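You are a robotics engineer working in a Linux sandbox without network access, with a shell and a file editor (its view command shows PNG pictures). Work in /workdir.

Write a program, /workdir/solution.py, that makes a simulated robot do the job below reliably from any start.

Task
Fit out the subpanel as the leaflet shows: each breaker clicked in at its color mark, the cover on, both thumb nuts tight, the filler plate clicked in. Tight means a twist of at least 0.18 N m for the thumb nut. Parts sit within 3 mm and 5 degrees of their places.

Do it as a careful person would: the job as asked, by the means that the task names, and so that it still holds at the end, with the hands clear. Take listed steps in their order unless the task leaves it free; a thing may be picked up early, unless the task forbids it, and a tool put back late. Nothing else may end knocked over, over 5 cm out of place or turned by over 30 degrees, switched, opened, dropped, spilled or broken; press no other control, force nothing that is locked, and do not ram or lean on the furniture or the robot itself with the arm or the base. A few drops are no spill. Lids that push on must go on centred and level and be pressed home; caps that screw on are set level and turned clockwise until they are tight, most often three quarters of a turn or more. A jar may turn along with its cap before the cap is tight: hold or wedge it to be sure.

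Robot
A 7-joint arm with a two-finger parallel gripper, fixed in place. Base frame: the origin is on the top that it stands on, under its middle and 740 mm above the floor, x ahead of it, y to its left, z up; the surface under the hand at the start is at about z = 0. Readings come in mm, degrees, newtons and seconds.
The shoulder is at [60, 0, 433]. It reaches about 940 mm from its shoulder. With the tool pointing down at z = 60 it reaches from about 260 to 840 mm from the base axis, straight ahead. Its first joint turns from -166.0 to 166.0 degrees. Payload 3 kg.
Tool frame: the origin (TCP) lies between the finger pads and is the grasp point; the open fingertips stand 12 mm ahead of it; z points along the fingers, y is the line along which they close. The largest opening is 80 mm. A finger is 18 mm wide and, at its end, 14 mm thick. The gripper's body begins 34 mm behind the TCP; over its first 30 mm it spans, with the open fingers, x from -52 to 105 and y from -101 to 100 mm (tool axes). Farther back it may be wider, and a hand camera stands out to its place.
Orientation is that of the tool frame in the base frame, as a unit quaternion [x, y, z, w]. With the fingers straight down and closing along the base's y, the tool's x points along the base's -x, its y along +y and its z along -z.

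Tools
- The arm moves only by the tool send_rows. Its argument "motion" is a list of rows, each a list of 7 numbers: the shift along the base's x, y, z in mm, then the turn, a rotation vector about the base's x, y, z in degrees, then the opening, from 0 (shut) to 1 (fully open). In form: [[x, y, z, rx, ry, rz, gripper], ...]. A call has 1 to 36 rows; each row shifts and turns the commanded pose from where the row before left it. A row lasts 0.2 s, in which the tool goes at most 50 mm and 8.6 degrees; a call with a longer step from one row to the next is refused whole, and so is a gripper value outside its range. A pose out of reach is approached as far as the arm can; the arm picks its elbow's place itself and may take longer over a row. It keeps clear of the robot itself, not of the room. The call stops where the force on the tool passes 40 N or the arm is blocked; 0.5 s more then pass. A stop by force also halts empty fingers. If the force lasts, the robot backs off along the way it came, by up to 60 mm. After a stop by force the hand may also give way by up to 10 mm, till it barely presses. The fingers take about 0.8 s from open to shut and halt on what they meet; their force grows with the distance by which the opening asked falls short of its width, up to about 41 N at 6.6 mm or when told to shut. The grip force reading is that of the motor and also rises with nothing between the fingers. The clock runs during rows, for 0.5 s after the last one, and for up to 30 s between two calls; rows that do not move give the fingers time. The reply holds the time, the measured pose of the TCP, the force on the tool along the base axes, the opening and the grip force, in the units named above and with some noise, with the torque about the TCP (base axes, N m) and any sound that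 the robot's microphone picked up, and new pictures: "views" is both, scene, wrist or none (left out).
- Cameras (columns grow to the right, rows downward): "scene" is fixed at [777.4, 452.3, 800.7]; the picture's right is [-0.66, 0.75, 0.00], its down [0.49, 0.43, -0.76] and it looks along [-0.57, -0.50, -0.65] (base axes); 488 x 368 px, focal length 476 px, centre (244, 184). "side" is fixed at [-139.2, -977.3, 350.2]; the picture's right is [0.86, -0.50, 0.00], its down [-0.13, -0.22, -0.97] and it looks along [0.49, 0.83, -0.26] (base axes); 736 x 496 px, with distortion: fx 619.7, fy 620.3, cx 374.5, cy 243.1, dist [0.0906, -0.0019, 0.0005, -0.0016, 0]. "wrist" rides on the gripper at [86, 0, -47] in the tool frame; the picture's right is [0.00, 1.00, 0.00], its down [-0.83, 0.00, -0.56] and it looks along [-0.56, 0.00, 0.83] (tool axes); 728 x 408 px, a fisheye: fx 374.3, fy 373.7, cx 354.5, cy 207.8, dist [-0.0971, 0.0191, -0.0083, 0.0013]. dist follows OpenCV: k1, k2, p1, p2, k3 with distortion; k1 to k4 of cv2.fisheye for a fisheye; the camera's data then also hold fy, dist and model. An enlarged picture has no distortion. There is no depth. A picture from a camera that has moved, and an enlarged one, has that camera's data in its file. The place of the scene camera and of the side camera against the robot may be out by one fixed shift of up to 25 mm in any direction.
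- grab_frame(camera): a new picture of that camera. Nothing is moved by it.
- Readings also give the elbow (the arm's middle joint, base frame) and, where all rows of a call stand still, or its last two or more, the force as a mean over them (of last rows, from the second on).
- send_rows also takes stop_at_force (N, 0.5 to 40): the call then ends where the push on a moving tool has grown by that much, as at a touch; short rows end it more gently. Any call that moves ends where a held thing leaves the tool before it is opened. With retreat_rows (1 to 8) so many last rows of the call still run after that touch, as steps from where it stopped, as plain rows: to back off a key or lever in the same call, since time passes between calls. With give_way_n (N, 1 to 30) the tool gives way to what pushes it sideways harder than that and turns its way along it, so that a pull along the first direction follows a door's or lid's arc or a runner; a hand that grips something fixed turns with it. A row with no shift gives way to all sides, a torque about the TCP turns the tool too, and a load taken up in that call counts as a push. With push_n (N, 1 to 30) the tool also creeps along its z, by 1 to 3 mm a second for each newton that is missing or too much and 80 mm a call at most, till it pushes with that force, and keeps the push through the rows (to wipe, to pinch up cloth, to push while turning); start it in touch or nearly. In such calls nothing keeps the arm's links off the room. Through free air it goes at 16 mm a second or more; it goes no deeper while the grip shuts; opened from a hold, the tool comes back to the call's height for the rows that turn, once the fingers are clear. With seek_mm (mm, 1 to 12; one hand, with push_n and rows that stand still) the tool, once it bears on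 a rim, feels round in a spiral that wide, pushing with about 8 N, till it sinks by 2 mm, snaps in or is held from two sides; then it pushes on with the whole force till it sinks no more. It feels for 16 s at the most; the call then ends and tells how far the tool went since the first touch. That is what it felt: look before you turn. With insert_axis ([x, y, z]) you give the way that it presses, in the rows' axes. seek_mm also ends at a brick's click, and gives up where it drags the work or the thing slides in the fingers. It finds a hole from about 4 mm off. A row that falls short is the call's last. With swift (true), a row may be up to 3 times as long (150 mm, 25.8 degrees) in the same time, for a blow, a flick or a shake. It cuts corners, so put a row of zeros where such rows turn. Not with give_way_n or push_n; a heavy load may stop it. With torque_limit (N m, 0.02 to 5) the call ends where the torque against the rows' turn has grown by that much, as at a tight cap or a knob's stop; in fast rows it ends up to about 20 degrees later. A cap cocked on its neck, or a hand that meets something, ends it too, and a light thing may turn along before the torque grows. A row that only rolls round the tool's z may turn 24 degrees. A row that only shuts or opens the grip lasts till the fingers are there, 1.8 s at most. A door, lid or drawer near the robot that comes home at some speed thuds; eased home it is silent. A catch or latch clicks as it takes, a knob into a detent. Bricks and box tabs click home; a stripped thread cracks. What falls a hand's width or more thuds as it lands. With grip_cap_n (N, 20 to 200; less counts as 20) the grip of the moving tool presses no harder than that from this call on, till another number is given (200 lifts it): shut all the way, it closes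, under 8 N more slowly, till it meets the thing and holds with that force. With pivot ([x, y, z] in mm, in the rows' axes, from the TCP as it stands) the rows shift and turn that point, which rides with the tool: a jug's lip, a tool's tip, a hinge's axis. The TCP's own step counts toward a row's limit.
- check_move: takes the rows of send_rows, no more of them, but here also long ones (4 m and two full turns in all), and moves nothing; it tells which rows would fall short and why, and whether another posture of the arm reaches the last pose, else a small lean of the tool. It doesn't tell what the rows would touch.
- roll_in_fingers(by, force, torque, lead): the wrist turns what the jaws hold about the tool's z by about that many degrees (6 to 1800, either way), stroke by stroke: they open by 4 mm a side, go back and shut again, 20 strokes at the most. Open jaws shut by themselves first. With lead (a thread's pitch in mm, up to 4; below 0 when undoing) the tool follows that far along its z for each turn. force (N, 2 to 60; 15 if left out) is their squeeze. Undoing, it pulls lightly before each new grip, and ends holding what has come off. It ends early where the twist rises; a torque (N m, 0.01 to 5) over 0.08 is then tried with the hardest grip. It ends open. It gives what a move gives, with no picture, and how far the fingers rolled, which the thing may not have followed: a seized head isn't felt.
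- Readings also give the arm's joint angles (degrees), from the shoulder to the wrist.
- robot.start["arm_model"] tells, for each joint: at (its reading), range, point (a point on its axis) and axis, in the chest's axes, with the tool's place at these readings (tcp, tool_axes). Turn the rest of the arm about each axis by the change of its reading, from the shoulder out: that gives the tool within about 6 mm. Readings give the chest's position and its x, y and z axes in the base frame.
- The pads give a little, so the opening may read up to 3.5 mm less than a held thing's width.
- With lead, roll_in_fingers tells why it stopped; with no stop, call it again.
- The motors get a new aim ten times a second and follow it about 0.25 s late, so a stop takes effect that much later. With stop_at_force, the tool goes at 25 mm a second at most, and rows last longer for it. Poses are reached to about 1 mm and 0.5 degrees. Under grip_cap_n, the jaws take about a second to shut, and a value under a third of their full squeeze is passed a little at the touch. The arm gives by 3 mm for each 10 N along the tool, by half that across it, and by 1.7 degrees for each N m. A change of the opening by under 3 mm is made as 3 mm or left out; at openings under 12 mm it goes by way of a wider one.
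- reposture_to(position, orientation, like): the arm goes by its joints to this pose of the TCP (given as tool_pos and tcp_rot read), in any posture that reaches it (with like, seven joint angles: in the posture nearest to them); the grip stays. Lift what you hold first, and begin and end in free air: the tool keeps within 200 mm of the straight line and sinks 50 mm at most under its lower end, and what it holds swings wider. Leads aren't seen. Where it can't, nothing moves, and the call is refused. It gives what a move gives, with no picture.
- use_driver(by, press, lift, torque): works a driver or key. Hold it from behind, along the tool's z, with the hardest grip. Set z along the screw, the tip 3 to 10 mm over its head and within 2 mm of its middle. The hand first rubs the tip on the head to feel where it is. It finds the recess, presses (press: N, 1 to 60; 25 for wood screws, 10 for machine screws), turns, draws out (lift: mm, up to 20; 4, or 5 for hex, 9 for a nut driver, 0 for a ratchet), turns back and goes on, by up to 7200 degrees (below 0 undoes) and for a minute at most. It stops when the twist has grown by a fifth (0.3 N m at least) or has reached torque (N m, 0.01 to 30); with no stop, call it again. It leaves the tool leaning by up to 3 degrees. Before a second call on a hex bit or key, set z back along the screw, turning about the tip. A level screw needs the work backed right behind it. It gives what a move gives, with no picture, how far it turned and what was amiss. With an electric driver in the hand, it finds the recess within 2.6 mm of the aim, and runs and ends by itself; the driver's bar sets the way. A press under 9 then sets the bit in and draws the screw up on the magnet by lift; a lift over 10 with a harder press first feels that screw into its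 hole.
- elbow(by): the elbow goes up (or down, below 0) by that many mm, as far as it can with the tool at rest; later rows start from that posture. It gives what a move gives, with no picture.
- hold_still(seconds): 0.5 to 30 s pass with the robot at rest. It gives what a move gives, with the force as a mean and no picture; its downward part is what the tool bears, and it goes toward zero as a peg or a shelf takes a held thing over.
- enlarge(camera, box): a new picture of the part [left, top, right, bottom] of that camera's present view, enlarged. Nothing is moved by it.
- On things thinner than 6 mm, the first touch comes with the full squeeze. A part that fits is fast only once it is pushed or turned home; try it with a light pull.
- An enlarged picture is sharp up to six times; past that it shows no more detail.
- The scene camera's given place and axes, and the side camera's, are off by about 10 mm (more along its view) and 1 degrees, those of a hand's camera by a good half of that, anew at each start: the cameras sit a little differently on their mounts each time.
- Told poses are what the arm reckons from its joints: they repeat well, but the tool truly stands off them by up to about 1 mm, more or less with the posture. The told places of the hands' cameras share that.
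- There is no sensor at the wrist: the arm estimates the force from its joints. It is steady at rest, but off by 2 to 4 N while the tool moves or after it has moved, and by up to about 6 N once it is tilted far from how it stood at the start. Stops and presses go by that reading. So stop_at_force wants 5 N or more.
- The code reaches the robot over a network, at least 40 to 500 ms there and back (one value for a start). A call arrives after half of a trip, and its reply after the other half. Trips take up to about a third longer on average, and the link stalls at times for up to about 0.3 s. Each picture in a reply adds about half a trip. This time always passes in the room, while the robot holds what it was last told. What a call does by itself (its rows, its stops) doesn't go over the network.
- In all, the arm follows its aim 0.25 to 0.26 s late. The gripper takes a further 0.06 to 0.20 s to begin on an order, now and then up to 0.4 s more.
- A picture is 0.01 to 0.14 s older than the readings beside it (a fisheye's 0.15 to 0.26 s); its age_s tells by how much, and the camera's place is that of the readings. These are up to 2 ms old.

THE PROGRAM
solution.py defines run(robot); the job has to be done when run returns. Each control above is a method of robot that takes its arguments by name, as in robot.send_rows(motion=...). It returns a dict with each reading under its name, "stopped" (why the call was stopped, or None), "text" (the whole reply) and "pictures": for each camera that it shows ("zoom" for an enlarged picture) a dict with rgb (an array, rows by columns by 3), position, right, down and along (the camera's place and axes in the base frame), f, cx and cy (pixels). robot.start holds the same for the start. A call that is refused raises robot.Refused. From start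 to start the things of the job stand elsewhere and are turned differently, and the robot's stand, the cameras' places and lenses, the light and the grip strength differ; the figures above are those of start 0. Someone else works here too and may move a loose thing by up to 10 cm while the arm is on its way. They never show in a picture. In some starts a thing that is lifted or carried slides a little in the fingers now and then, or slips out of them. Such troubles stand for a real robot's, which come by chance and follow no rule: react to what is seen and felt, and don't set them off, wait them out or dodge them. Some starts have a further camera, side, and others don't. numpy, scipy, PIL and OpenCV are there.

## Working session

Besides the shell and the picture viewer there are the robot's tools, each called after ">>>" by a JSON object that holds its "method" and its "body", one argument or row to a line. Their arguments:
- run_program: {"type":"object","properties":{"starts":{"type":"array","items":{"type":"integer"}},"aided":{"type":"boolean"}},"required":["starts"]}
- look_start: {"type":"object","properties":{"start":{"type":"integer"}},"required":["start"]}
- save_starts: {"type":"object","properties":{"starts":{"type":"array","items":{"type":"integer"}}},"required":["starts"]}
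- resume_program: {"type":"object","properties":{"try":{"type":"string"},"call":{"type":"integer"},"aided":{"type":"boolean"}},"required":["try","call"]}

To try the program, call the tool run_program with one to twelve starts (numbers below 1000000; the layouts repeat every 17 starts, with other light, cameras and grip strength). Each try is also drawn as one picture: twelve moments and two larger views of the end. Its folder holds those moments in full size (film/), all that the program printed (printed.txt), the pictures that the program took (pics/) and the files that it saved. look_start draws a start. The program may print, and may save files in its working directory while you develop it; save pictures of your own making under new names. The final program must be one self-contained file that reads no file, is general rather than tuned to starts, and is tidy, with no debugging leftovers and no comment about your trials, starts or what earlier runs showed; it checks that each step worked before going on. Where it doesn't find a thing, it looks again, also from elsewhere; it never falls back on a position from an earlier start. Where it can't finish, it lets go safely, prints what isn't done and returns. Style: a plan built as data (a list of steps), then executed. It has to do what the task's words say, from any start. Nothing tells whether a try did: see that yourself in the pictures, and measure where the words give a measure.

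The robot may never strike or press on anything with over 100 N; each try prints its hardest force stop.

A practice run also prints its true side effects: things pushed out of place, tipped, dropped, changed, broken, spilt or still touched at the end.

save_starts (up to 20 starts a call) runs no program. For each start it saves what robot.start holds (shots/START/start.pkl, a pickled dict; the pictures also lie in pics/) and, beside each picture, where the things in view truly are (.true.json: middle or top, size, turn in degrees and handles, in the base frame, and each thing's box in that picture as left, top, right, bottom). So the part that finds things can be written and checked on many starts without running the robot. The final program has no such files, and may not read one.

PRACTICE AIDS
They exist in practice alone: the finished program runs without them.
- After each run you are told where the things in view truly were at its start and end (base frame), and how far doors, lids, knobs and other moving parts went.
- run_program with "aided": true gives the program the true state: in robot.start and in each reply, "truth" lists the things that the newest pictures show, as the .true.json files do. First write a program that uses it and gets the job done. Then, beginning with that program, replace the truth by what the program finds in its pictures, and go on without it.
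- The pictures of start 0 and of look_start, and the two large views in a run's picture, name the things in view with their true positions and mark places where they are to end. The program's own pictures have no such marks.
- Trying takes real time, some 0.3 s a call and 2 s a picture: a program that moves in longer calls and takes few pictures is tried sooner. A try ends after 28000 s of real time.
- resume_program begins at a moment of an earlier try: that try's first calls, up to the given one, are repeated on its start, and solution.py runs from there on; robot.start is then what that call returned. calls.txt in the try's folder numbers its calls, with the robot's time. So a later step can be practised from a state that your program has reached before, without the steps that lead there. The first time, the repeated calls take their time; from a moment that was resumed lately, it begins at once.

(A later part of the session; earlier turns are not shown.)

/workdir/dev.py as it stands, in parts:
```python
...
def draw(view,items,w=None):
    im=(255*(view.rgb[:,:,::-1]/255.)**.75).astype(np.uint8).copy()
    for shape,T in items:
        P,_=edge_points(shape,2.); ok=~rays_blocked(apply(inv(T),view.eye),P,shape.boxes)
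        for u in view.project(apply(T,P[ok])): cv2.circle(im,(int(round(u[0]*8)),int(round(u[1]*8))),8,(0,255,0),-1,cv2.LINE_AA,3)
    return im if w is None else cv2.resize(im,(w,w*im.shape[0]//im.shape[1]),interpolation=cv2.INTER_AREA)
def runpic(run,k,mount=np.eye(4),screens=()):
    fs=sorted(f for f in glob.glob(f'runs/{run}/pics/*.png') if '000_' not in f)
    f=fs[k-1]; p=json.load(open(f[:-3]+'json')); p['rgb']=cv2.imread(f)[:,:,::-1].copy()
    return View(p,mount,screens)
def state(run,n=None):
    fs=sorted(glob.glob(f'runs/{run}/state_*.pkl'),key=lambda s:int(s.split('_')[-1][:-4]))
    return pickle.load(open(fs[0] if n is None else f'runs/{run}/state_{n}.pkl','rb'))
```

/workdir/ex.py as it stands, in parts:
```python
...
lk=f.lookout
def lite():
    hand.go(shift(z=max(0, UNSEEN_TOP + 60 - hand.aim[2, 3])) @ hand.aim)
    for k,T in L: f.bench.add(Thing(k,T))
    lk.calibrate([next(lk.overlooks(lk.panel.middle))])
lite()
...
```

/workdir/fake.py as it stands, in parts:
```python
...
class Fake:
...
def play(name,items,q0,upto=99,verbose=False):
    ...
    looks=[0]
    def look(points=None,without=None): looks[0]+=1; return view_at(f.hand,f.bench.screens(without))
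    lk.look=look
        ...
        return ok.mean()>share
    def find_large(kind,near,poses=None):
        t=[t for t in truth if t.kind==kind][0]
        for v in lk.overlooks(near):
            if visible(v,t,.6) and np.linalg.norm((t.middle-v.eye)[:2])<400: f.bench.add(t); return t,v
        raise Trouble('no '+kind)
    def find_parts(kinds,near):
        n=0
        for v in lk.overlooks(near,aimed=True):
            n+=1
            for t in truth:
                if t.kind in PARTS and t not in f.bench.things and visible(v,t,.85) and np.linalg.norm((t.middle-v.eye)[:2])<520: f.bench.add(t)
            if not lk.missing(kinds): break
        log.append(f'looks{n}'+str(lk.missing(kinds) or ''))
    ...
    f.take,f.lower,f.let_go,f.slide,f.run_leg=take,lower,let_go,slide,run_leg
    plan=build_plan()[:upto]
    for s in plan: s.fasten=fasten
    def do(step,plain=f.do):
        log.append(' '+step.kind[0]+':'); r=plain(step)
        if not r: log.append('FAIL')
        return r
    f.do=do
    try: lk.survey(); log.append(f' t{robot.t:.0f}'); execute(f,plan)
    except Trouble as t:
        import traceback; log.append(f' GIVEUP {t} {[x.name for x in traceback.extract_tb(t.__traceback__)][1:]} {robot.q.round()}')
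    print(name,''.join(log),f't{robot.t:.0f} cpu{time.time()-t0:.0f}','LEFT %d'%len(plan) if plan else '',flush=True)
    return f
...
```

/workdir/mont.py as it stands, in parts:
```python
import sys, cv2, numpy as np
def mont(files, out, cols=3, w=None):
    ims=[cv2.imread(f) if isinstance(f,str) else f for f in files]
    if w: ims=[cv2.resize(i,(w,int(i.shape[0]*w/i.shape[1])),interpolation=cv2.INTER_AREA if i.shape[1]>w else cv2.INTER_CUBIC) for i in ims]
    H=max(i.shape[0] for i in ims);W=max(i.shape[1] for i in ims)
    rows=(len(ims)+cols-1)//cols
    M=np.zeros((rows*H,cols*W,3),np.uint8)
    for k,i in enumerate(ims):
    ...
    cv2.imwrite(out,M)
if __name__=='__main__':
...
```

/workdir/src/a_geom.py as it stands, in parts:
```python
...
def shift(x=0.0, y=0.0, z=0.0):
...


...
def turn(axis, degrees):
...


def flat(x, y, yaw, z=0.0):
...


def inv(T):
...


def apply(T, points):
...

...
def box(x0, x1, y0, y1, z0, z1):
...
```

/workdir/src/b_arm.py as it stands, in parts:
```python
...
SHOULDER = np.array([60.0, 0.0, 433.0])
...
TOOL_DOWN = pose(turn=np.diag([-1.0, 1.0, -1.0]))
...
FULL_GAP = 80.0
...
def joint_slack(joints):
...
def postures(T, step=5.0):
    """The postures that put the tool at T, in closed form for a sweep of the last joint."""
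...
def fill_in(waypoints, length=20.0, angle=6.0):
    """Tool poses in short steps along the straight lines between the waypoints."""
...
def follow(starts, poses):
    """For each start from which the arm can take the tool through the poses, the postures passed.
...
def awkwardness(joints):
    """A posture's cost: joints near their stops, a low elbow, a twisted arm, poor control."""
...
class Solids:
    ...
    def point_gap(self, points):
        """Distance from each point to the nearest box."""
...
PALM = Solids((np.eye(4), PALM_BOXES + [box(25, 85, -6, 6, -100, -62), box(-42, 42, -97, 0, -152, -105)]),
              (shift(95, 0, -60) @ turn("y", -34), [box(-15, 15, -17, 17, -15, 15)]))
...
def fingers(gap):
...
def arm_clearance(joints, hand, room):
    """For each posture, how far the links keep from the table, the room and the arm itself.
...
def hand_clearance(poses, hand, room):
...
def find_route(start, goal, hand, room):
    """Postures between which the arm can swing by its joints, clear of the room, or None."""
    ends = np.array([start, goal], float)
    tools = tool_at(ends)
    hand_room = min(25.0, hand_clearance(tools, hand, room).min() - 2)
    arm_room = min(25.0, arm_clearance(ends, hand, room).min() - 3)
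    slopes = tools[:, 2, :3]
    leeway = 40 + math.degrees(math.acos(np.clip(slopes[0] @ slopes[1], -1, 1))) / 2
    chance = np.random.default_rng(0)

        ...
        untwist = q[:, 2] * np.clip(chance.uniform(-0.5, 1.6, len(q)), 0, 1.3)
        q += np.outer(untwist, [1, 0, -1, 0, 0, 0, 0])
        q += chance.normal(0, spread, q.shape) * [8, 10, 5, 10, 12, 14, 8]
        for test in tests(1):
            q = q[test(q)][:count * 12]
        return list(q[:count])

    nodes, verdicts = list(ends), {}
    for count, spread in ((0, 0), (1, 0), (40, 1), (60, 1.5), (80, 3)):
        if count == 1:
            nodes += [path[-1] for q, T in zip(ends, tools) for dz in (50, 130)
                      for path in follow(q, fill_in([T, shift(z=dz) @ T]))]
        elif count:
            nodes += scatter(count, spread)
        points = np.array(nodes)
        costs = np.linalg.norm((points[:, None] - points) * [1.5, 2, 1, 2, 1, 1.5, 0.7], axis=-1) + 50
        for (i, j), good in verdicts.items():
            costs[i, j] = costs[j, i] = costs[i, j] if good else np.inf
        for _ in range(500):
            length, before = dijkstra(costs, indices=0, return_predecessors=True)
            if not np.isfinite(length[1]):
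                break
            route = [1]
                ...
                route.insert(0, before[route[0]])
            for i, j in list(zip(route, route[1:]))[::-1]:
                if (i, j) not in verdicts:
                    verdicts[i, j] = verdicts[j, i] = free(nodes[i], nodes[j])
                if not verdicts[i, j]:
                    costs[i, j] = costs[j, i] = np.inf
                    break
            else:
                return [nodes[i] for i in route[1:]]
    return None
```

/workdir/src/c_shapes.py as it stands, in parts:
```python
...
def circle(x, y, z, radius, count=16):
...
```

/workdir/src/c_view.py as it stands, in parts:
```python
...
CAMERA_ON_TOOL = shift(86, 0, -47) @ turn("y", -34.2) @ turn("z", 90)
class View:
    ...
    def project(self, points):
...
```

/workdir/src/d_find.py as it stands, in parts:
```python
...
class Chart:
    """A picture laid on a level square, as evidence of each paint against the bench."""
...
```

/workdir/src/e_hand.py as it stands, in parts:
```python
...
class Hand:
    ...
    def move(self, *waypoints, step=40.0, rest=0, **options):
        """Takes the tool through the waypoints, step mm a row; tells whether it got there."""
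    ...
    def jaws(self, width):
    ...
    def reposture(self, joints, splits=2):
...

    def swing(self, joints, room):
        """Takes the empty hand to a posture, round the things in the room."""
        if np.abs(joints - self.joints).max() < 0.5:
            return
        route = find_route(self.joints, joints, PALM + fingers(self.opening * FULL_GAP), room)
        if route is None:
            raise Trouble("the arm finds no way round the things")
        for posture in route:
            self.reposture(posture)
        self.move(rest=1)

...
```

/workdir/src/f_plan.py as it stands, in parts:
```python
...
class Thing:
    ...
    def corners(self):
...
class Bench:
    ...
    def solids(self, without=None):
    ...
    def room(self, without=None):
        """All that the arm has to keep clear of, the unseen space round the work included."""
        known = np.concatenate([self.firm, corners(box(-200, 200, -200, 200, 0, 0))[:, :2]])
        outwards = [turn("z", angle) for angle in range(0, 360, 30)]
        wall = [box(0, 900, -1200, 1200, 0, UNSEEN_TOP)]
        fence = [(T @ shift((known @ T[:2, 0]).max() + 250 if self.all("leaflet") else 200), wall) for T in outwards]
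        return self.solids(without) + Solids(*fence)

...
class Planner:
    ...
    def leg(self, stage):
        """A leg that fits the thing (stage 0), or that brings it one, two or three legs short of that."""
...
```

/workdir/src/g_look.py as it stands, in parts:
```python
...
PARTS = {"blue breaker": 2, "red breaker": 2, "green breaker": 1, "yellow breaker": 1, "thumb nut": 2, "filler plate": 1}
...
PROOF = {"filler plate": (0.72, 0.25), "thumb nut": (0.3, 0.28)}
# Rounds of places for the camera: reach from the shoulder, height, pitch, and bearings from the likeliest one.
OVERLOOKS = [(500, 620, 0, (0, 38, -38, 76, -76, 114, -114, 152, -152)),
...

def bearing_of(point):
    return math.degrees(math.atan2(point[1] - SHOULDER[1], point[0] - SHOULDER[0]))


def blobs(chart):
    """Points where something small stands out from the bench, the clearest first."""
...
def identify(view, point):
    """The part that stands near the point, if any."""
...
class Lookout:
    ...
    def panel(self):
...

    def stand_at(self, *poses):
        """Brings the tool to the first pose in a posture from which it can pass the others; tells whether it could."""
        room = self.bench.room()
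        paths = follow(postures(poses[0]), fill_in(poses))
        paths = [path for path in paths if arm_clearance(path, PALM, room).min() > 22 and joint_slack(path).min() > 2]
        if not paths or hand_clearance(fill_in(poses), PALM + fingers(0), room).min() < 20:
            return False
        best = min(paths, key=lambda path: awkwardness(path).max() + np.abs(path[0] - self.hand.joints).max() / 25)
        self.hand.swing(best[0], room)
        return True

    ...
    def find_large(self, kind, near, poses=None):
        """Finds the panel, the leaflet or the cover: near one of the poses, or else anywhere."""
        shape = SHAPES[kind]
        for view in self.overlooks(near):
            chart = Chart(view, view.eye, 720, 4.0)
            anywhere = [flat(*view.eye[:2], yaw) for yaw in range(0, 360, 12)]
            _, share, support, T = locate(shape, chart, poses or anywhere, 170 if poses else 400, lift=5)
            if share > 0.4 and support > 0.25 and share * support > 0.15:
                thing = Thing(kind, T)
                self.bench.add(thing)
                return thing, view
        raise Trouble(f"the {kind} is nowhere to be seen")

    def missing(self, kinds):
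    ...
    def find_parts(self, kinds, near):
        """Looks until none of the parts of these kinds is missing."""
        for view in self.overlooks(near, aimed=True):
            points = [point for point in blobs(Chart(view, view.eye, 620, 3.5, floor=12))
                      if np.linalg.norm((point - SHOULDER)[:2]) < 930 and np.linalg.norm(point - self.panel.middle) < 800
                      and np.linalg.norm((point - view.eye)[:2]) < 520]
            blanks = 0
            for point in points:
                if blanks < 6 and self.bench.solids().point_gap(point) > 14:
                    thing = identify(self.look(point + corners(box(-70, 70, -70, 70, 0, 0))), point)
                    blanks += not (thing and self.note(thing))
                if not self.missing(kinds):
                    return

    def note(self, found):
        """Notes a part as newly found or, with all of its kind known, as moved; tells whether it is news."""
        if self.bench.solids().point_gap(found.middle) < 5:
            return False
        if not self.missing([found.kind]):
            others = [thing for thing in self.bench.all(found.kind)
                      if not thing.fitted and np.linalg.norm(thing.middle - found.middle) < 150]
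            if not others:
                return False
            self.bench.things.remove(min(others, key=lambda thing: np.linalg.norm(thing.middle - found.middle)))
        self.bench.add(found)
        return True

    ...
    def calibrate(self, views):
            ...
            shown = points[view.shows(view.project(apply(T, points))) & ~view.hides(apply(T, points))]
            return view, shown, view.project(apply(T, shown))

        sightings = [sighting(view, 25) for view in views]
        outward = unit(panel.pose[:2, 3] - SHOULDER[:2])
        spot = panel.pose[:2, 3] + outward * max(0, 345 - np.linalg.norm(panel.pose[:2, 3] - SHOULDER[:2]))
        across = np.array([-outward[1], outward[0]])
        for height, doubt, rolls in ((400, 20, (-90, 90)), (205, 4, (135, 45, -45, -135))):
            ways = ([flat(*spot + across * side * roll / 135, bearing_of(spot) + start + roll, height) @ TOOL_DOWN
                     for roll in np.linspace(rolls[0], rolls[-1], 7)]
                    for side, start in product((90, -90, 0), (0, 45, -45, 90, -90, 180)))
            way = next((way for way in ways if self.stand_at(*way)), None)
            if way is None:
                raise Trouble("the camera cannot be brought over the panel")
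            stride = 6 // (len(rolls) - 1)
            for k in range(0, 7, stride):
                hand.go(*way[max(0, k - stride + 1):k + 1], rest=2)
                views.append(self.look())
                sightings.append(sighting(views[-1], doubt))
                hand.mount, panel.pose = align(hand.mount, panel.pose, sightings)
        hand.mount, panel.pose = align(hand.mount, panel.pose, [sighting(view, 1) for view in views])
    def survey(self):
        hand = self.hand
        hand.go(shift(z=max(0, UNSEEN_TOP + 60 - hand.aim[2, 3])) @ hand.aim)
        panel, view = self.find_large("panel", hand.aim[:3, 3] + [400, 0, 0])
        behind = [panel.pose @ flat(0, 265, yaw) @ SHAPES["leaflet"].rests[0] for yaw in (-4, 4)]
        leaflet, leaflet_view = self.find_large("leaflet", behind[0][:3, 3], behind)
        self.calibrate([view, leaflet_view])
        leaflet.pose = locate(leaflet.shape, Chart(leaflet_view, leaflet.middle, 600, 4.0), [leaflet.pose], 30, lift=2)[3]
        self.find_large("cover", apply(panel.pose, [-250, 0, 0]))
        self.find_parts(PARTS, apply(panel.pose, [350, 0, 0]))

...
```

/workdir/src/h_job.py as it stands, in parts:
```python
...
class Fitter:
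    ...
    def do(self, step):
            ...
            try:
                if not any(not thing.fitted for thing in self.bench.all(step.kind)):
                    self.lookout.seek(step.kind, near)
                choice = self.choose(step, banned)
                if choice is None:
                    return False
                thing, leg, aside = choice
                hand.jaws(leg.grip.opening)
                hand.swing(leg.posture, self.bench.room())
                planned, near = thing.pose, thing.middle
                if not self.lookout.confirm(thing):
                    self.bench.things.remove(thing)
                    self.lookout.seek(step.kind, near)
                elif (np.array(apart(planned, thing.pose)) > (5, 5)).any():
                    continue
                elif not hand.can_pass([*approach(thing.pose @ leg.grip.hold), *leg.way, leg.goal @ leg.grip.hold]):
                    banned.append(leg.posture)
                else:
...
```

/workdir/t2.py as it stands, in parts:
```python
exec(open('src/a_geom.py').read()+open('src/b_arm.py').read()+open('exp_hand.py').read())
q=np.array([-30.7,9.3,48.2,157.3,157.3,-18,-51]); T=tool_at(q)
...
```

```bash
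cd /workdir && grep identify runs/021_start1033/log.txt | sed -n 8,30p | cut -c1-70 | tr '\n' ';'; cat > t16.py <<'E'
from dev import *
run='021_start1033'; st=state(run); ims=[]
fs=sorted(f for f in glob.glob(f'runs/{run}/pics/*.png') if '000_' not in f)
for k,f in enumerate(fs[:66],1):
    if k>9 and 'wrist' in f:
        v=runpic(run,k,st['mount']); im=draw(v,[]); u=v.project(np.array([[767,372,37.]]))[0]; cv2.circle(im,tuple(int(x) for x in u),25,(0,0,255),1); ims.append(im)
mont(ims[:9],'v/a.png',3,520)
E
python3 t16.py
```

```text
[38 t49 p18] identify [669. 463.] None;[39 t49 p19] identify [669. 473.] None;[40 t49 p20] identify [659. 214.] None;[44 t68 p22] identify [ 36. 792.] None;[45 t68 p23] identify [-101.  743.] None;[46 t68 p24] identify [127. 757.] None;[47 t68 p25] identify [ 29. 736.] None;[48 t68 p26] identify [-136.  743.] None;[49 t68 p27] identify [-24. 736.] None;[53 t83 p29] identify [801. 267.] ('filler plate', array([807., 274., ;[54 t83 p30] identify [766. 246.] None;[58 t94 p32] identify [ 44. 735.] None;[59 t94 p33] identify [167. 732.] None;[60 t94 p34] identify [ 86. 735.] None;[61 t94 p35] identify [-379.  291.] None;[62 t94 p36] identify [198. 732.] None;[63 t94 p37] identify [226. 735.] None;[67 t113 p39] identify [ 527. -177.] None;[68 t113 p40] identify [ 103. -149.] None;[69 t113 p41] identify [ 649. -128.] None;[73 t122 p43] identify [-256. -106.] None;[74 t122 p44] identify [-127. -214.] None;[75 t122 p45] identify [-256. -134.] None;
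```

View /workdir/v/a.png

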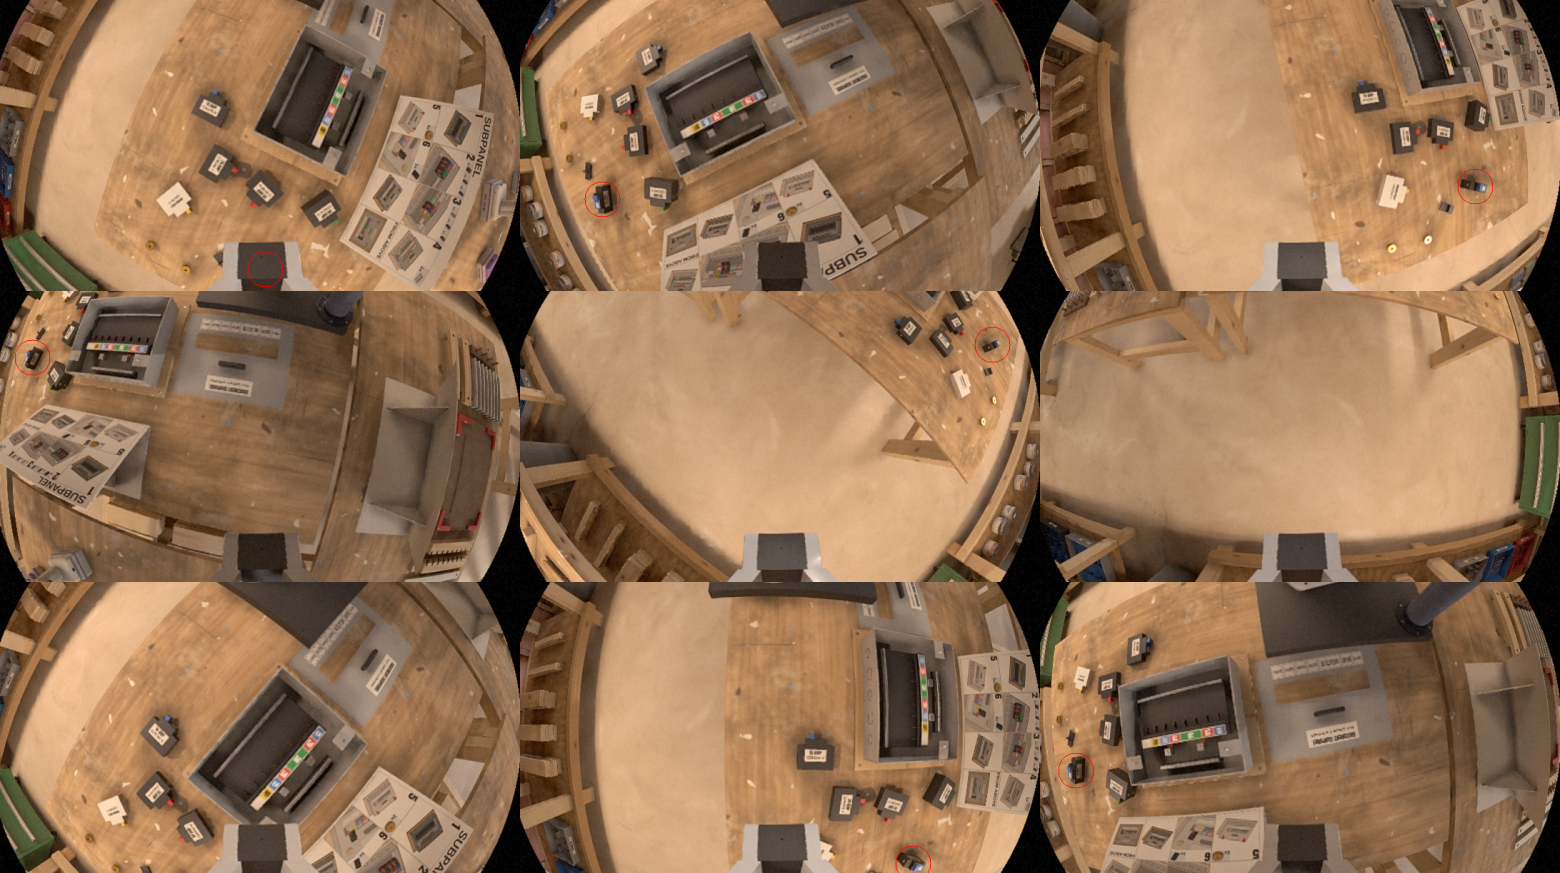

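```bash
cd /workdir && cat > sub.py <<'E'
def sub(f,a,b,n=1):
    f='/workdir/'+f; s=open(f).read(); assert s.count(a)>=1,(f,a); open(f,'w').write(s.replace(a,b) if n==0 else s.replace(a,b,n))
def cut(f,a,z,b):
    """replace from a up to (not including) z"""
    f='/workdir/'+f; s=open(f).read(); i=s.index(a); j=s.index(z,i+1) if z else len(s); open(f,'w').write(s[:i]+b+s[j:])
E
python3 - <<'E'
from sub import *
g='src/g_look.py'
cut(g,'# Rounds of places','\n\ndef bearing_of','''# Places for the camera: reach from the shoulder, height and outward pitch.
OVERLOOKS = ((360, 560, 0), (500, 600, 0), (560, 560, 15))
''')
cut(g,'    def stand_at(','    def find_large','''    def stand_at(self, ways):
        """Brings the tool to the start of the way that the arm can follow best, and gives that way."""
        room, options = self.bench.room(), []
        for way in ways:
            poses = fill_in(way)
            if hand_clearance(poses, PALM + fingers(0), room).min() > 20:
                options += [(awkwardness(path).max() + np.abs(path[0] - self.hand.joints).max() / 25, path, way)
                            for path in follow(postures(way[0], 8.0), poses) if joint_slack(path).min() > 2]
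        options = (option for option in sorted(options, key=lambda option: option[0])
                   if arm_clearance(option[1], PALM, room).min() > 22)
        return next((way for _, path, way in islice(options, 3) if self.hand.swing(path[0], room)), None)

    def overlooks(self, near, stride):
        """Pictures from above, stride degrees apart round the arm; those of the place near the point first."""
        self.hand.jaws(0)
        first = np.clip(bearing_of(near), -85, 85)
        bearings = [bearing for bearing in first + stride * np.arange(-10, 11) if abs(bearing) < 105]
        cameras = [flat(*SHOULDER[:2], bearing) @ shift(reach, 0, height) @ turn("y", -pitch) @ TOOL_DOWN @ turn("z", 90)
                   for (reach, height, pitch), bearing in product(OVERLOOKS, bearings)]
        for camera in sorted(cameras, key=lambda T: np.linalg.norm((apply(T, [0, -30, 580]) - near)[:2])):
            if self.stand_at([[camera @ inv(CAMERA_ON_TOOL)]]):
                yield self.look()

''')
sub(g,'for view in self.overlooks(near):','for view in self.overlooks(near, 38):')
cut(g,'        for view in self.overlooks(near, aimed=True):','    def note(','''        blanks = []
        for count, view in enumerate(self.overlooks(near, 20)):
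            for point in blobs(Chart(view, view.eye, 620, 3.5, floor=12)):
                if (np.linalg.norm((point - SHOULDER)[:2]) < 930 and np.linalg.norm(point - near) < 340 + 25 * count
                        and np.linalg.norm((point - view.eye)[:2]) < 520 and self.bench.solids().point_gap(point) > 14
                        and sum(np.linalg.norm(point - blank) < 30 for blank in blanks) < 2):
                    thing = identify(self.look(point + corners(box(-70, 70, -70, 70, 0, 0))), point)
                    if not (thing and self.note(thing)):
                        blanks.append(point)
                if not self.missing(kinds):
                    return

''')
cut(g,'            ways = ([flat(*spot + across','            if way is None','''            way = self.stand_at([flat(*spot + across * side * roll / 135, bearing_of(spot) + start + roll, height) @ TOOL_DOWN
                                 for roll in np.linspace(rolls[0], rolls[-1], 7)]
                                for side, start in product((80, -80), (0, 45, -45, 90, -90, 180)))
''')
sub(g,'self.find_parts(PARTS, apply(panel.pose, [350, 0, 0]))','self.find_parts(PARTS, apply(panel.pose, [350, -40, 0]))')
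e='src/e_hand.py'
cut(e,'    def swing(','    def look(','''    def swing(self, joints, room):
        """Takes the empty hand to a posture, round the things in the room; tells whether there was a way."""
        if np.abs(joints - self.joints).max() < 0.5:
            return True
        route = find_route(self.joints, joints, PALM + fingers(self.opening * FULL_GAP), room)
        for posture in route:
            self.reposture(posture)
        return bool(route) and self.move(rest=1)

''')
sub('src/b_arm.py','clear of the room, or None."""','clear of the room; none if there is no way."""')
sub('src/b_arm.py','''in route[1:]]
    return None''','''in route[1:]]
    return []''')
sub('src/b_arm.py','(60, 1.5), (80, 3)):','(60, 1.5), (80, 3), (120, 2)):')
sub('src/b_arm.py','''        elif count:
''','''        elif count:
            leeway += 8
''')
sub('src/f_plan.py','else 200), wall)','else 240), wall)')
sub('src/h_job.py','''                hand.swing(leg.posture, self.bench.room())
''','''                if not hand.swing(leg.posture, self.bench.room()):
                    banned.append(leg.posture)
                    continue
''')
sub('fake.py','lk.overlooks(near):','lk.overlooks(near,38):')
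sub('fake.py','lk.overlooks(near,aimed=True)','lk.overlooks(near,20)')
sub('ex.py','lk.overlooks(lk.panel.middle)','lk.overlooks(lk.panel.middle,38)')
sub('fake.py',"    try: lk.survey(); log.append(f' t{robot.t:.0f}')","    try: lk.survey(); log.append(f' t{robot.t:.0f} v{looks[0]}')")
E
python3 fake.py 0 $(seq 0 16)
```

```text
0 looks1 t43 v10 t43 cpu1 
1 looks2 t45 v11 t45 cpu1 
2 looks1 t42 v10 t42 cpu1 
3 looks2 t44 v11 t44 cpu1 
4 looks1 t42 v10 t42 cpu1 
5 looks1 t41 v10 t41 cpu1 
6 looks2 t44 v11 t44 cpu1 
7 looks1 t41 v10 t41 cpu1 
8 looks2 t44 v11 t44 cpu1 
9 looks2 t46 v11 t46 cpu1 
10 looks1 t42 v10 t42 cpu1 
11 looks2 t44 v11 t44 cpu1 
12 looks1 t43 v10 t43 cpu1 
13 looks2 t44 v11 t44 cpu1 
14 looks1 t42 v10 t42 cpu1 
15 looks1 t48 v12 t48 cpu1 
16 looks2 t44 v11 t44 cpu1 
```

```bash
cd /workdir && ls && wc -l src/*.py && cat ex.py && cat wrap.py && cat mk.sh
```

```text
ba.py
crop.py
dev.py
e1.py
e2.py
e3.py
e4.py
e5.py
e6.py
ex.py
exp_base.py
exp_hand.py
fake.py
fitdev.py
head.py
kin.py
layouts.pkl
lg.sh
lib0.py
mk.sh
mont.py
opt.json
pics
runs
sd.py
shots
solution.py
src
start0
sub.py
t1.py
t10.py
t11.py
t12.py
t13.py
t14.py
t15.py
t16.py
t17.py
t2.py
t3.py
t4.py
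t5.py
t6.py
t7.py
t8.py
t9.py
tri.py
truth.py
v
wrap.py
x0.npy
  102 src/a_geom.py
  312 src/b_arm.py
  148 src/c_shapes.py
   61 src/c_view.py
  169 src/d_find.py
  126 src/e_hand.py
  319 src/f_plan.py
  223 src/g_look.py
  293 src/h_job.py
 1753 total
start=int(os.getcwd().split('start')[-1])
L=pickle.load(open('/workdir/layouts.pkl','rb'))[start%17]
lk=f.lookout
def lite():
    hand.go(shift(z=max(0, UNSEEN_TOP + 60 - hand.aim[2, 3])) @ hand.aim)
    for k,T in L: f.bench.add(Thing(k,T))
    lk.calibrate([next(lk.overlooks(lk.panel.middle,38))])
lite()
if start==1025:
    def nut(self,place,aside):
        self.put_over_studs(place, 7, 1.6)
        self.held.pose, self.held = place, None
        for by in (900,900):
            r=hand.call("roll_in_fingers", by=by, force=20, torque=0.22, lead=1.0); print(r['text'])
        for k in range(7):
            hand.aim, hand.opening = hand.pose, hand.gap / FULL_GAP
            j=hand.joints[6]; print('j7',j)
            hand.move(hand.aim@turn('z',-150-j)); hand.move(rest=3); print('open',hand.reply['moment'])
            hand.jaws(0); hand.move(rest=3); print('shut',hand.reply['moment'],hand.gap,hand.reply['grasp_force'])
            big=0
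            for n in range(12):
                hand.move(hand.aim@turn('z',16),rest=2); m=hand.reply['moment']; print('  ',round(hand.joints[6]),m,hand.pose[2,3],hand.gap,hand.reply['stopped'])
                big+=abs(m[2])>.2
                if big>6: break
            hand.jaws(39)
            if big>6: break
        for t in (0.22,0.26):
            r=hand.call("roll_in_fingers", by=360, force=40, torque=t, lead=1.0); print(r['text'])
    plan=build_plan()[6:8]; plan[1].fasten=nut
    _PLAN[:]=plan; execute(f,plan)
else:
    th=min((t for t in f.bench.things if 'breaker' in t.kind),key=lambda t:abs(np.linalg.norm(t.middle[:2]-SHOULDER[:2])-480)+300*(t.pose[2,2]>.5))
    kind=th.kind
    def rel():
        c=[(np.array(t['centre']),t) for t in robot.truth if 'breaker' in t['name']]
        p,t=min(c,key=lambda e:np.linalg.norm(e[0]-hand.pose[:3,3])); return np.r_[apply(inv(hand.pose),p),t['tilt']].round()
    for cyc in range(8):
        try:
            pl=Planner(f.bench,th,[th.pose])
            leg=cheapest(pl.carries(th.pose,th.pose),1)
            hand.jaws(leg.grip.opening); hand.swing(leg.posture,f.bench.room())
            if not lk.confirm(th):
                near=th.middle; f.bench.things.remove(th); lk.seek(kind,near); th=f.bench.things[-1]; continue
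            f.take(th,leg); G=hand.aim; line=[f'CYCLE {cyc} w{leg.grip.width:.0f} {rel()}']
            t=np.cross(UP,unit(G[:3,3]*[1,1,0]-SHOULDER*[1,1,0]))*70
            top=shift(z=150)@G
            for name,T in (('up40',shift(z=40)@G),('up150',top),('side',pose(t)@top),('back',pose(-t)@top),('side',pose(t)@top),('wait',None),('mid',top),('down',shift(z=10)@G)):
                ok=hand.move(T,step=25,rest=1) if T is not None else hand.move(rest=15)
                line.append(f'{name} {rel()}' if hand.gap>2 else f'{name} DROP z{hand.pose[2,3]:.0f}')
                if hand.gap<2: break
            print(' | '.join(line))
            if hand.gap>2: f.lower(G); f.let_go(th.pose)
            f.held=None; f.back_off()
        except Trouble as t:
            print('trouble',t); f.held=None; f.back_off()


# ======== development wrapper ========
import sys,pickle,os,json,time,traceback
np.set_printoptions(suppress=True,precision=2,linewidth=190)
_BORING=('clock','tool_pos','tcp_rot','force','mean force','moment','finger_gap','grasp_force','joint angles','elbow','chest position','chest axes',"joints allow a turn about the tool's z of",'stops so far')
class _Spy:
    def __init__(s,robot,n=0): s._r=robot; s.start=robot.start; s.Refused=robot.Refused; s.n=n; s.clock=0; s.truth=None; s.pics=0
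    def __getattr__(s,name):
        f=getattr(s._r,name)
        def g(**kw):
            s.n+=1
            try: r=f(**kw)
            except s.Refused as e: print(f'   #{s.n} {name} REFUSED {e}'); raise
            s.clock=r.get('clock',s.clock)
            if r.get('truth'): s.truth=r['truth']
            extra=[l[:230] for l in r['text'].split('\n') if l.split(':')[0] not in _BORING and l.strip()]
            if name in('grab_frame','enlarge'): s.pics+=1; print(f'   #{s.n} {name} pic{s.pics}',file=_CALLS)
            else:
                o={k:v for k,v in kw.items() if k not in('motion','position','orientation','like')}
                d=np.sum(kw['motion'],0)[:6].round(1) if 'motion' in kw else ''
                print(f'   #{s.n} {s.clock:.1f} {name} {len(kw.get("motion",""))} {d} {o} -> {r.get("tool_pos")} F{r.get("force")} gap {r.get("finger_gap")} {extra}',file=_CALLS)
                if any(('stopped' in l and 'as much as was asked' not in l) or 'reach' in l or 'heard' in l or ('short' in l and 'none' not in l) for l in extra) or name=='roll_in_fingers' or 'seek_mm' in kw: print(f'      #{s.n} {name}',extra)
            return r
        return g
def _wrap(cls,name,after=None,before=None):
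    f=getattr(cls,name) if isinstance(cls,type) else cls[name]
    def g(*a,**k):
        c=before(*a,**k) if before else None
        r=f(*a,**k)
        if after: after(r,c,*a,**k)
        return r
    if isinstance(cls,type): setattr(cls,name,g)
    else: cls[name]=g
def _six(T): return np.r_[T[:3,3],rotvec(T[:3,:3])]
def _say(*a): print(f'[{_SPY.n} t{_SPY.clock:.0f} p{_SPY.pics}]',*a)
def _truth(th):
    c=[np.array(t['centre']) for t in (_SPY.truth or []) if 'yaw' in t]
    if not c: return ''
    d=min((th.middle-x for x in c),key=np.linalg.norm); return f'err {d.round(1)}'
_wrap(globals(),'align',lambda r,c,m,p,s:_say('align',len(s),_six(r[0]),'panel',r[1][:3,3],round(yaw_of(r[1]),2),'res',[round(float(np.sqrt(((v.pixels(apply(inv(v.told@r[0])@r[1],P))-u)**2).mean())),2) for v,P,u in s]))
_wrap(globals(),'identify',lambda r,c,v,p:_say('identify',p[:2].round(),(r.kind,r.middle.round(),r.pose[2,:3].round(),_truth(r)) if r else None))
_LAST=[None]
_wrap(globals(),'locate',lambda r,c,*a,**k:_LAST.__setitem__(0,r))
_wrap(Lookout,'find_large',lambda r,c,*a:_say('found',r[0].kind,r[0].middle,round(yaw_of(r[0].pose),1),np.round(_LAST[0][1:3],2),_truth(r[0])))
_wrap(Lookout,'confirm',lambda r,c,l,t:_say('confirm',r,t.kind,np.round(_LAST[0][1:3],2),'moved',np.round(apart(c,t.pose),1),t.middle,_truth(t)),lambda l,t:t.pose)
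_wrap(Lookout,'hold_of',lambda r,c,l,t,h:_say('hold',round(r[1],2),'tool-frame shift',(apply(inv(r[0]),t.middle*0+h[:3,3])).round(2),'turn',rotvec((inv(r[0])@h)[:3,:3]).round(1)))
_wrap(Fitter,'lower',lambda r,c,f,T,**k:_say('lower',round(r,2),'off',(f.hand.pose[:2,3]-T[:2,3]).round(2),f.hand.force))
_wrap(Fitter,'take',lambda r,c,f,t,l:_say('took gap',f.hand.gap,'off',_six(inv(t.pose@l.grip.hold)@f.hand.pose)))
_wrap(Fitter,'feel_in',lambda r,c,f,T,*a:_say('feel',r,'off',apply(inv(f.lookout.panel.pose),[f.hand.pose[:3,3]])[0]-apply(inv(f.lookout.panel.pose),[T[:3,3]])[0]))
_REC=[0]
def _rec(f):
    _say('RECOVER'); _REC[0]+=1
    if _REC[0]>_OPT.get('recovers',4): raise RuntimeError('too many recoveries')
_wrap(Fitter,'recover',before=_rec)
def _save(f):
    pickle.dump(dict(things=[(t.kind,t.pose,t.fitted) for t in f.bench.things],firm=f.bench.firm,mount=f.hand.mount,plan=[s.words for s in _PLAN],n=_SPY.n,opening=f.hand.opening),open(f'state_{_SPY.n}.pkl','wb'))
def _chosen(r,t0,f,step,b):
    if r: th,leg,_=r; _say('LEG',step.words,'final' if leg.final else 'slide' if not leg.grip.width else 'stage',f'cost {leg.cost:.0f} tilt {tilt_of(th.pose@leg.grip.hold):.0f} w {leg.grip.width:.0f}',th.middle.round(),'->',leg.goal[:3,3].round(),leg.posture.round(),f'{time.process_time()-t0:.1f}s')
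    else: _say('NO LEG',step.words)
_wrap(Fitter,'choose',_chosen,lambda f,*a:(_save(f),time.process_time())[1])
_wrap(Fitter,'do',lambda r,c,f,s:_say('STEP',s.words,r,f'real {time.time()-_T0:.0f}'))
_plain_run=run
def run(robot):
    global _SPY,_CALLS,_PLAN,_T0,_OPT
    sys.stdout=open('log.txt','w',buffering=1); _CALLS=open('moves.txt','w',buffering=1); _T0=time.time()
    _OPT=opt=json.load(open('/workdir/opt.json')); st=pickle.load(open(opt['state'],'rb')) if opt.get('state') else None
    _SPY=_Spy(robot,st['n'] if st else 0)
    f=Fitter(_SPY); _PLAN=build_plan()
    try:
        if opt.get('exp'):
            exec(open(opt['exp']).read(),dict(globals(),f=f,hand=f.hand,st=st,robot=_SPY)); return
        if st:
            f.bench.things=[Thing(*t) for t in st['things']]; f.bench.firm=st['firm']; f.hand.mount=st['mount']; f.hand.opening=st['opening']; f.lookout.look()
            _PLAN[:]=[s for s in _PLAN if s.words in st['plan']]
        else: f.lookout.survey(); _save(f)
        if 'only' in opt: _PLAN[:]=[s for k,s in enumerate(_PLAN) if k in opt['only']]
        execute(f,_PLAN)
    except Trouble as t: print('Giving up',t)
    except Exception: print(traceback.format_exc())
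    print('LEFT',[s.words for s in _PLAN])
#!/bin/bash
cat src/[a-h]_*.py $@ > solution.py
```

```bash
cd /workdir && cat src/h_job.py
```

```text
# --------------------------------------------------------------------------
# The job
# --------------------------------------------------------------------------

@dataclass(eq=False)
class Step:
    """One part to fit. Steps of one stage may change places; places are in the panel's frame."""
    stage: int
    words: str
    kind: str
    places: list
    fasten: Callable


# Small level shifts with which a part is offered again, in the panel's frame.
WIGGLES = ((0, 0), (0, 0), (1.1, 0), (-1.1, 0), (0, 1.1), (0, -1.1))
NUT_START = STUD_TOP - 3
TIGHT = 0.3


class Fitter:
    def __init__(self, robot):
        self.hand, self.bench = Hand(robot), Bench()
        self.lookout = Lookout(self.hand, self.bench)
        self.held = None  # the thing in the fingers
        self.hold = None  # the tool in its frame
        self.trail = []  # the way it has come

    # Taking a thing and putting it down

    def reach_for(self, thing, leg):
        """Brings the hand down to the leg's grip."""
        hand, G = self.hand, thing.pose @ leg.grip.hold
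        near = G @ shift(z=-28)
        hand.go(perch_over(G))
        hand.creep(near)
        hand.settle()
        hand.creep(G if leg.grip.width else shift(z=4) @ G)

    def slide(self, thing, leg):
        hand = self.hand
        self.reach_for(thing, leg)
        if hand.move(shift(z=-8) @ hand.aim, step=2, stop_at_force=6):
            raise Trouble("the fingertips found nothing to press on")
        hand.go(shift(z=-1.6) @ hand.aim, rest=1)
        step = leg.goal[:3, 3] - thing.pose[:3, 3]
        thing.pose = leg.goal
        hand.go(pose(step) @ hand.aim, step=5, stop_at_force=18)

    def take(self, thing, leg):
        hand = self.hand
        self.reach_for(thing, leg)
        hand.jaws(0)
        if not -4.5 < hand.gap - leg.grip.width < 2 or hand.gap < 1.5:
            hand.jaws(leg.grip.opening)
            raise Trouble("the fingers did not close on it")
        self.held, self.hold, self.trail = thing, leg.grip.hold, [hand.aim]

    def carry(self, way):
        hand = self.hand
        hand.creep(shift(z=12) @ hand.aim)
        self.trail += way
        hand.go(*way, step=30, rest=2)
        self.check_hold()

    def check_hold(self):
        if self.hand.gap < 1.5:
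            raise Trouble("it slipped out of the fingers")
        hold, support = self.lookout.hold_of(self.held, self.hold)
        slid, turned = apart(inv(hold), inv(self.hold))
        if support > 0.2 and (slid > 1.5 or turned > 1.5):
            self.hold = hold

    def lower(self, T, force=7.0, past=4.0):
        """Brings the tool straight down to T until it touches; gives the height over T at which it did."""
        hand = self.hand
        if hand.aim[2, 3] - T[2, 3] < 7 or hand.move(shift(z=6) @ T, step=20, stop_at_force=force):
            hand.move(shift(z=-past) @ T, step=2, stop_at_force=force)
        if hand.gap < 1.5:
            raise Trouble("it slipped out of the fingers")
        return hand.pose[2, 3] - T[2, 3]

    def let_go(self, at):
        self.held.pose, self.held = at, None
        self.hand.jaws(min(max(self.hand.gap + 14, 24), FULL_GAP))

    def set_down(self, goal):
        T = goal @ self.hold
        self.hand.go(pose([*T[:2, 3], self.hand.aim[2, 3]], T[:3, :3]))
        if self.lower(T) > 7:
            raise Trouble("something is in the way on the bench")
        self.let_go(goal)

    def back_off(self):
        hand = self.hand
        hand.settle()
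        if hand.aim[2, 3] < UNSEEN_TOP:
            first = shift(z=12) @ hand.aim if hand.gap < 1.5 else hand.aim @ shift(z=-28)
            hand.move(first, perch_over(hand.aim), step=25)

    def recover(self):
        """Frees the hand after a trouble: what it still holds goes back the way it came."""
        hand = self.hand
        if self.held and hand.gap > 1.5:
            way = [T for T in self.trail[1:]]
            nearest = min(range(len(way)), key=lambda k: apart(way[k], hand.pose)[0], default=-1)
            way = way[:nearest + 1][::-1]
            if way:
                hand.move(shift(z=max(0, way[0][2, 3] - hand.aim[2, 3])) @ hand.aim, step=15)
                hand.move(*way, step=25)
            self.lower(self.trail[0], past=10)
            self.let_go(self.held.pose)
        self.held = None
        self.back_off()

    # Fitting

    def over(self, place, height, wiggle=(0, 0)):
        """Brings the held thing exactly over its place, and gives the tool's pose there."""
        T = place @ shift(*wiggle) @ self.hold
        self.hand.move(shift(z=height) @ T, step=20, stop_at_force=8)
        self.hand.settle()
        self.hand.move(shift(z=height) @ T, stop_at_force=8)
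        return T

    def feel_in(self, T, force, slack):
        """Presses the held thing down towards T, feeling round wherever it bears; tells whether it got there."""
        hand = self.hand
        height = hand.pose[2, 3] - T[2, 3]
        for _ in range(3):
            hand.move(rest=3, push_n=force, seek_mm=4)
            before, height = height, hand.pose[2, 3] - T[2, 3]
            if hand.gap < 1.5:
                raise Trouble("it slipped out of the fingers")
            if height < slack or before - height < 2:
                break
        return height < slack

    def click_in(self, place, clear):
        hand = self.hand
        for wiggle in WIGGLES:
            T = self.over(place, clear, wiggle)
            hand.sounds = ""
            if clear > 20:
                hand.move(shift(z=15) @ T, step=20, stop_at_force=8)
            if self.feel_in(T, 14, 5):
                for force, step in ((22, 2), (30, 3), (38, 5)):
                    if not hand.clicked:
                        hand.move(shift(z=-14) @ T, step=step, stop_at_force=force)
                        hand.settle()
            if hand.clicked:
                return
            hand.go(shift(z=clear) @ T, step=10, rest=2)
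            self.check_hold()
        raise Trouble("it does not click in")

    def fit_breaker(self, place, aside):
        if np.any(aside):
            self.hand.creep(pose(unit(aside) * 8 + 20 * UP) @ place @ self.hold)
        self.click_in(pose(unit(aside)) @ place, 16 if np.any(aside) else 80)

    def fit_filler(self, place, aside):
        self.click_in(place, 14)

    def put_over_studs(self, place, clear, slack):
        hand = self.hand
        for wiggle in WIGGLES:
            T = self.over(place, clear, wiggle)
            if self.lower(T) < slack or self.feel_in(T, 9, slack):
                return
            hand.go(shift(z=clear) @ hand.aim, step=10, rest=2)
            self.check_hold()
        raise Trouble("it does not go over the stud")

    def fit_cover(self, place, aside):
        self.put_over_studs(place, 16, 2.5)

    def fit_nut(self, place, aside):
        self.put_over_studs(place, 7, 1.6)
        self.held.pose, self.held = place, None
        for _ in range(5):
            reply = self.hand.call("roll_in_fingers", by=1080, force=20, torque=TIGHT, lead=1.0)
            self.hand.aim, self.hand.opening = self.hand.pose, self.hand.gap / FULL_GAP
            if "hold nothing" in reply["text"]:
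                break
            if "twist" in reply["text"]:
                return
        raise Trouble("it does not come tight")

    # A step from start to end

    def aside_of(self, step, place):
        """How far from its place a breaker comes down, to keep off those that are in."""
        offsets = [apply(inv(place), thing.middle)[0] for thing in self.bench.things if thing.fitted]
        return -14 * sum(np.sign(x) for x in offsets if abs(x) < 45) * place[:3, 0] * ("breaker" in step.kind)

    def choose(self, step, banned):
        places = [self.lookout.panel.pose @ place for place in step.places]
        aside = self.aside_of(step, places[0])
        planners = [Planner(self.bench, thing, places, aside, banned)
                    for thing in self.bench.all(step.kind) if not thing.fitted]
        for stage in range(4):
            options = [(planner.thing, planner.leg(stage)) for planner in planners]
            if any(leg for _, leg in options):
                return *min((option for option in options if option[1]), key=lambda option: option[1].cost), aside
        return None

    def run_leg(self, step, thing, leg, aside):
        if not leg.grip.width:
            self.slide(thing, leg)
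        else:
            self.take(thing, leg)
            self.carry(leg.way)
            if leg.final:
                step.fasten(self, leg.goal, aside)
                thing.fitted = True
                if self.held:
                    self.let_go(leg.goal)
            else:
                self.set_down(leg.goal)
        self.back_off()

    def do(self, step):
        """Tells whether the step got done."""
        hand, banned, near = self.hand, [], self.lookout.panel.middle
        for _ in range(16):
            try:
                if not any(not thing.fitted for thing in self.bench.all(step.kind)):
                    self.lookout.seek(step.kind, near)
                choice = self.choose(step, banned)
                if choice is None:
                    return False
                thing, leg, aside = choice
                hand.jaws(leg.grip.opening)
                if not hand.swing(leg.posture, self.bench.room()):
                    banned.append(leg.posture)
                    continue
                planned, near = thing.pose, thing.middle
                if not self.lookout.confirm(thing):
                    self.bench.things.remove(thing)
                    self.lookout.seek(step.kind, near)
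                elif (np.array(apart(planned, thing.pose)) > (5, 5)).any():
                    continue
                elif not hand.can_pass([*approach(thing.pose @ leg.grip.hold), *leg.way, leg.goal @ leg.grip.hold]):
                    banned.append(leg.posture)
                else:
                    self.run_leg(step, thing, leg, aside)
                    if thing.fitted:
                        return True
            except Trouble as trouble:
                print(f"{step.words}: {trouble}")
                self.recover()
        return False


def build_plan():
    plan, slot = [], 0
    for colour, poles in MARKS:
        plan.append(Step(0, f"the {colour} breaker at slot {slot + 1}", f"{colour} breaker",
                         [shift(slot_x(slot, poles), SLOT_Y, SEAT)], Fitter.fit_breaker))
        slot += poles
    plan.append(Step(1, "the cover", "cover", [shift(z=RIM)], Fitter.fit_cover))
    plan += [Step(2, f"the {side} thumb nut", "thumb nut", [shift(*stud, NUT_START)], Fitter.fit_nut)
             for side, stud in zip(("left", "right"), STUDS)]
    plan.append(Step(3, "the filler plate", "filler plate",
                     [flat(slot_x(slot), SLOT_Y, yaw, FILLER_SEAT) for yaw in (0, 180)], Fitter.fit_filler))
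    return plan


def execute(fitter, plan):
    """Takes the steps off the plan as they get done; one that fails is tried again after the rest of its stage."""
    failures = Counter()
    while plan:
        stage = [step for step in plan if step.stage == plan[0].stage]
        step = min(stage, key=failures.__getitem__)
        if failures[step] >= 3:
            return
        if fitter.do(step):
            plan.remove(step)
        else:
            failures[step] += 1


def run(robot):
    fitter, plan = Fitter(robot), build_plan()
    try:
        fitter.lookout.survey()
        execute(fitter, plan)
    except Trouble as trouble:
        print(f"Giving up: {trouble}")
    print("Not done: " + ", ".join(step.words for step in plan) if plan else "The subpanel is fitted out.")
```

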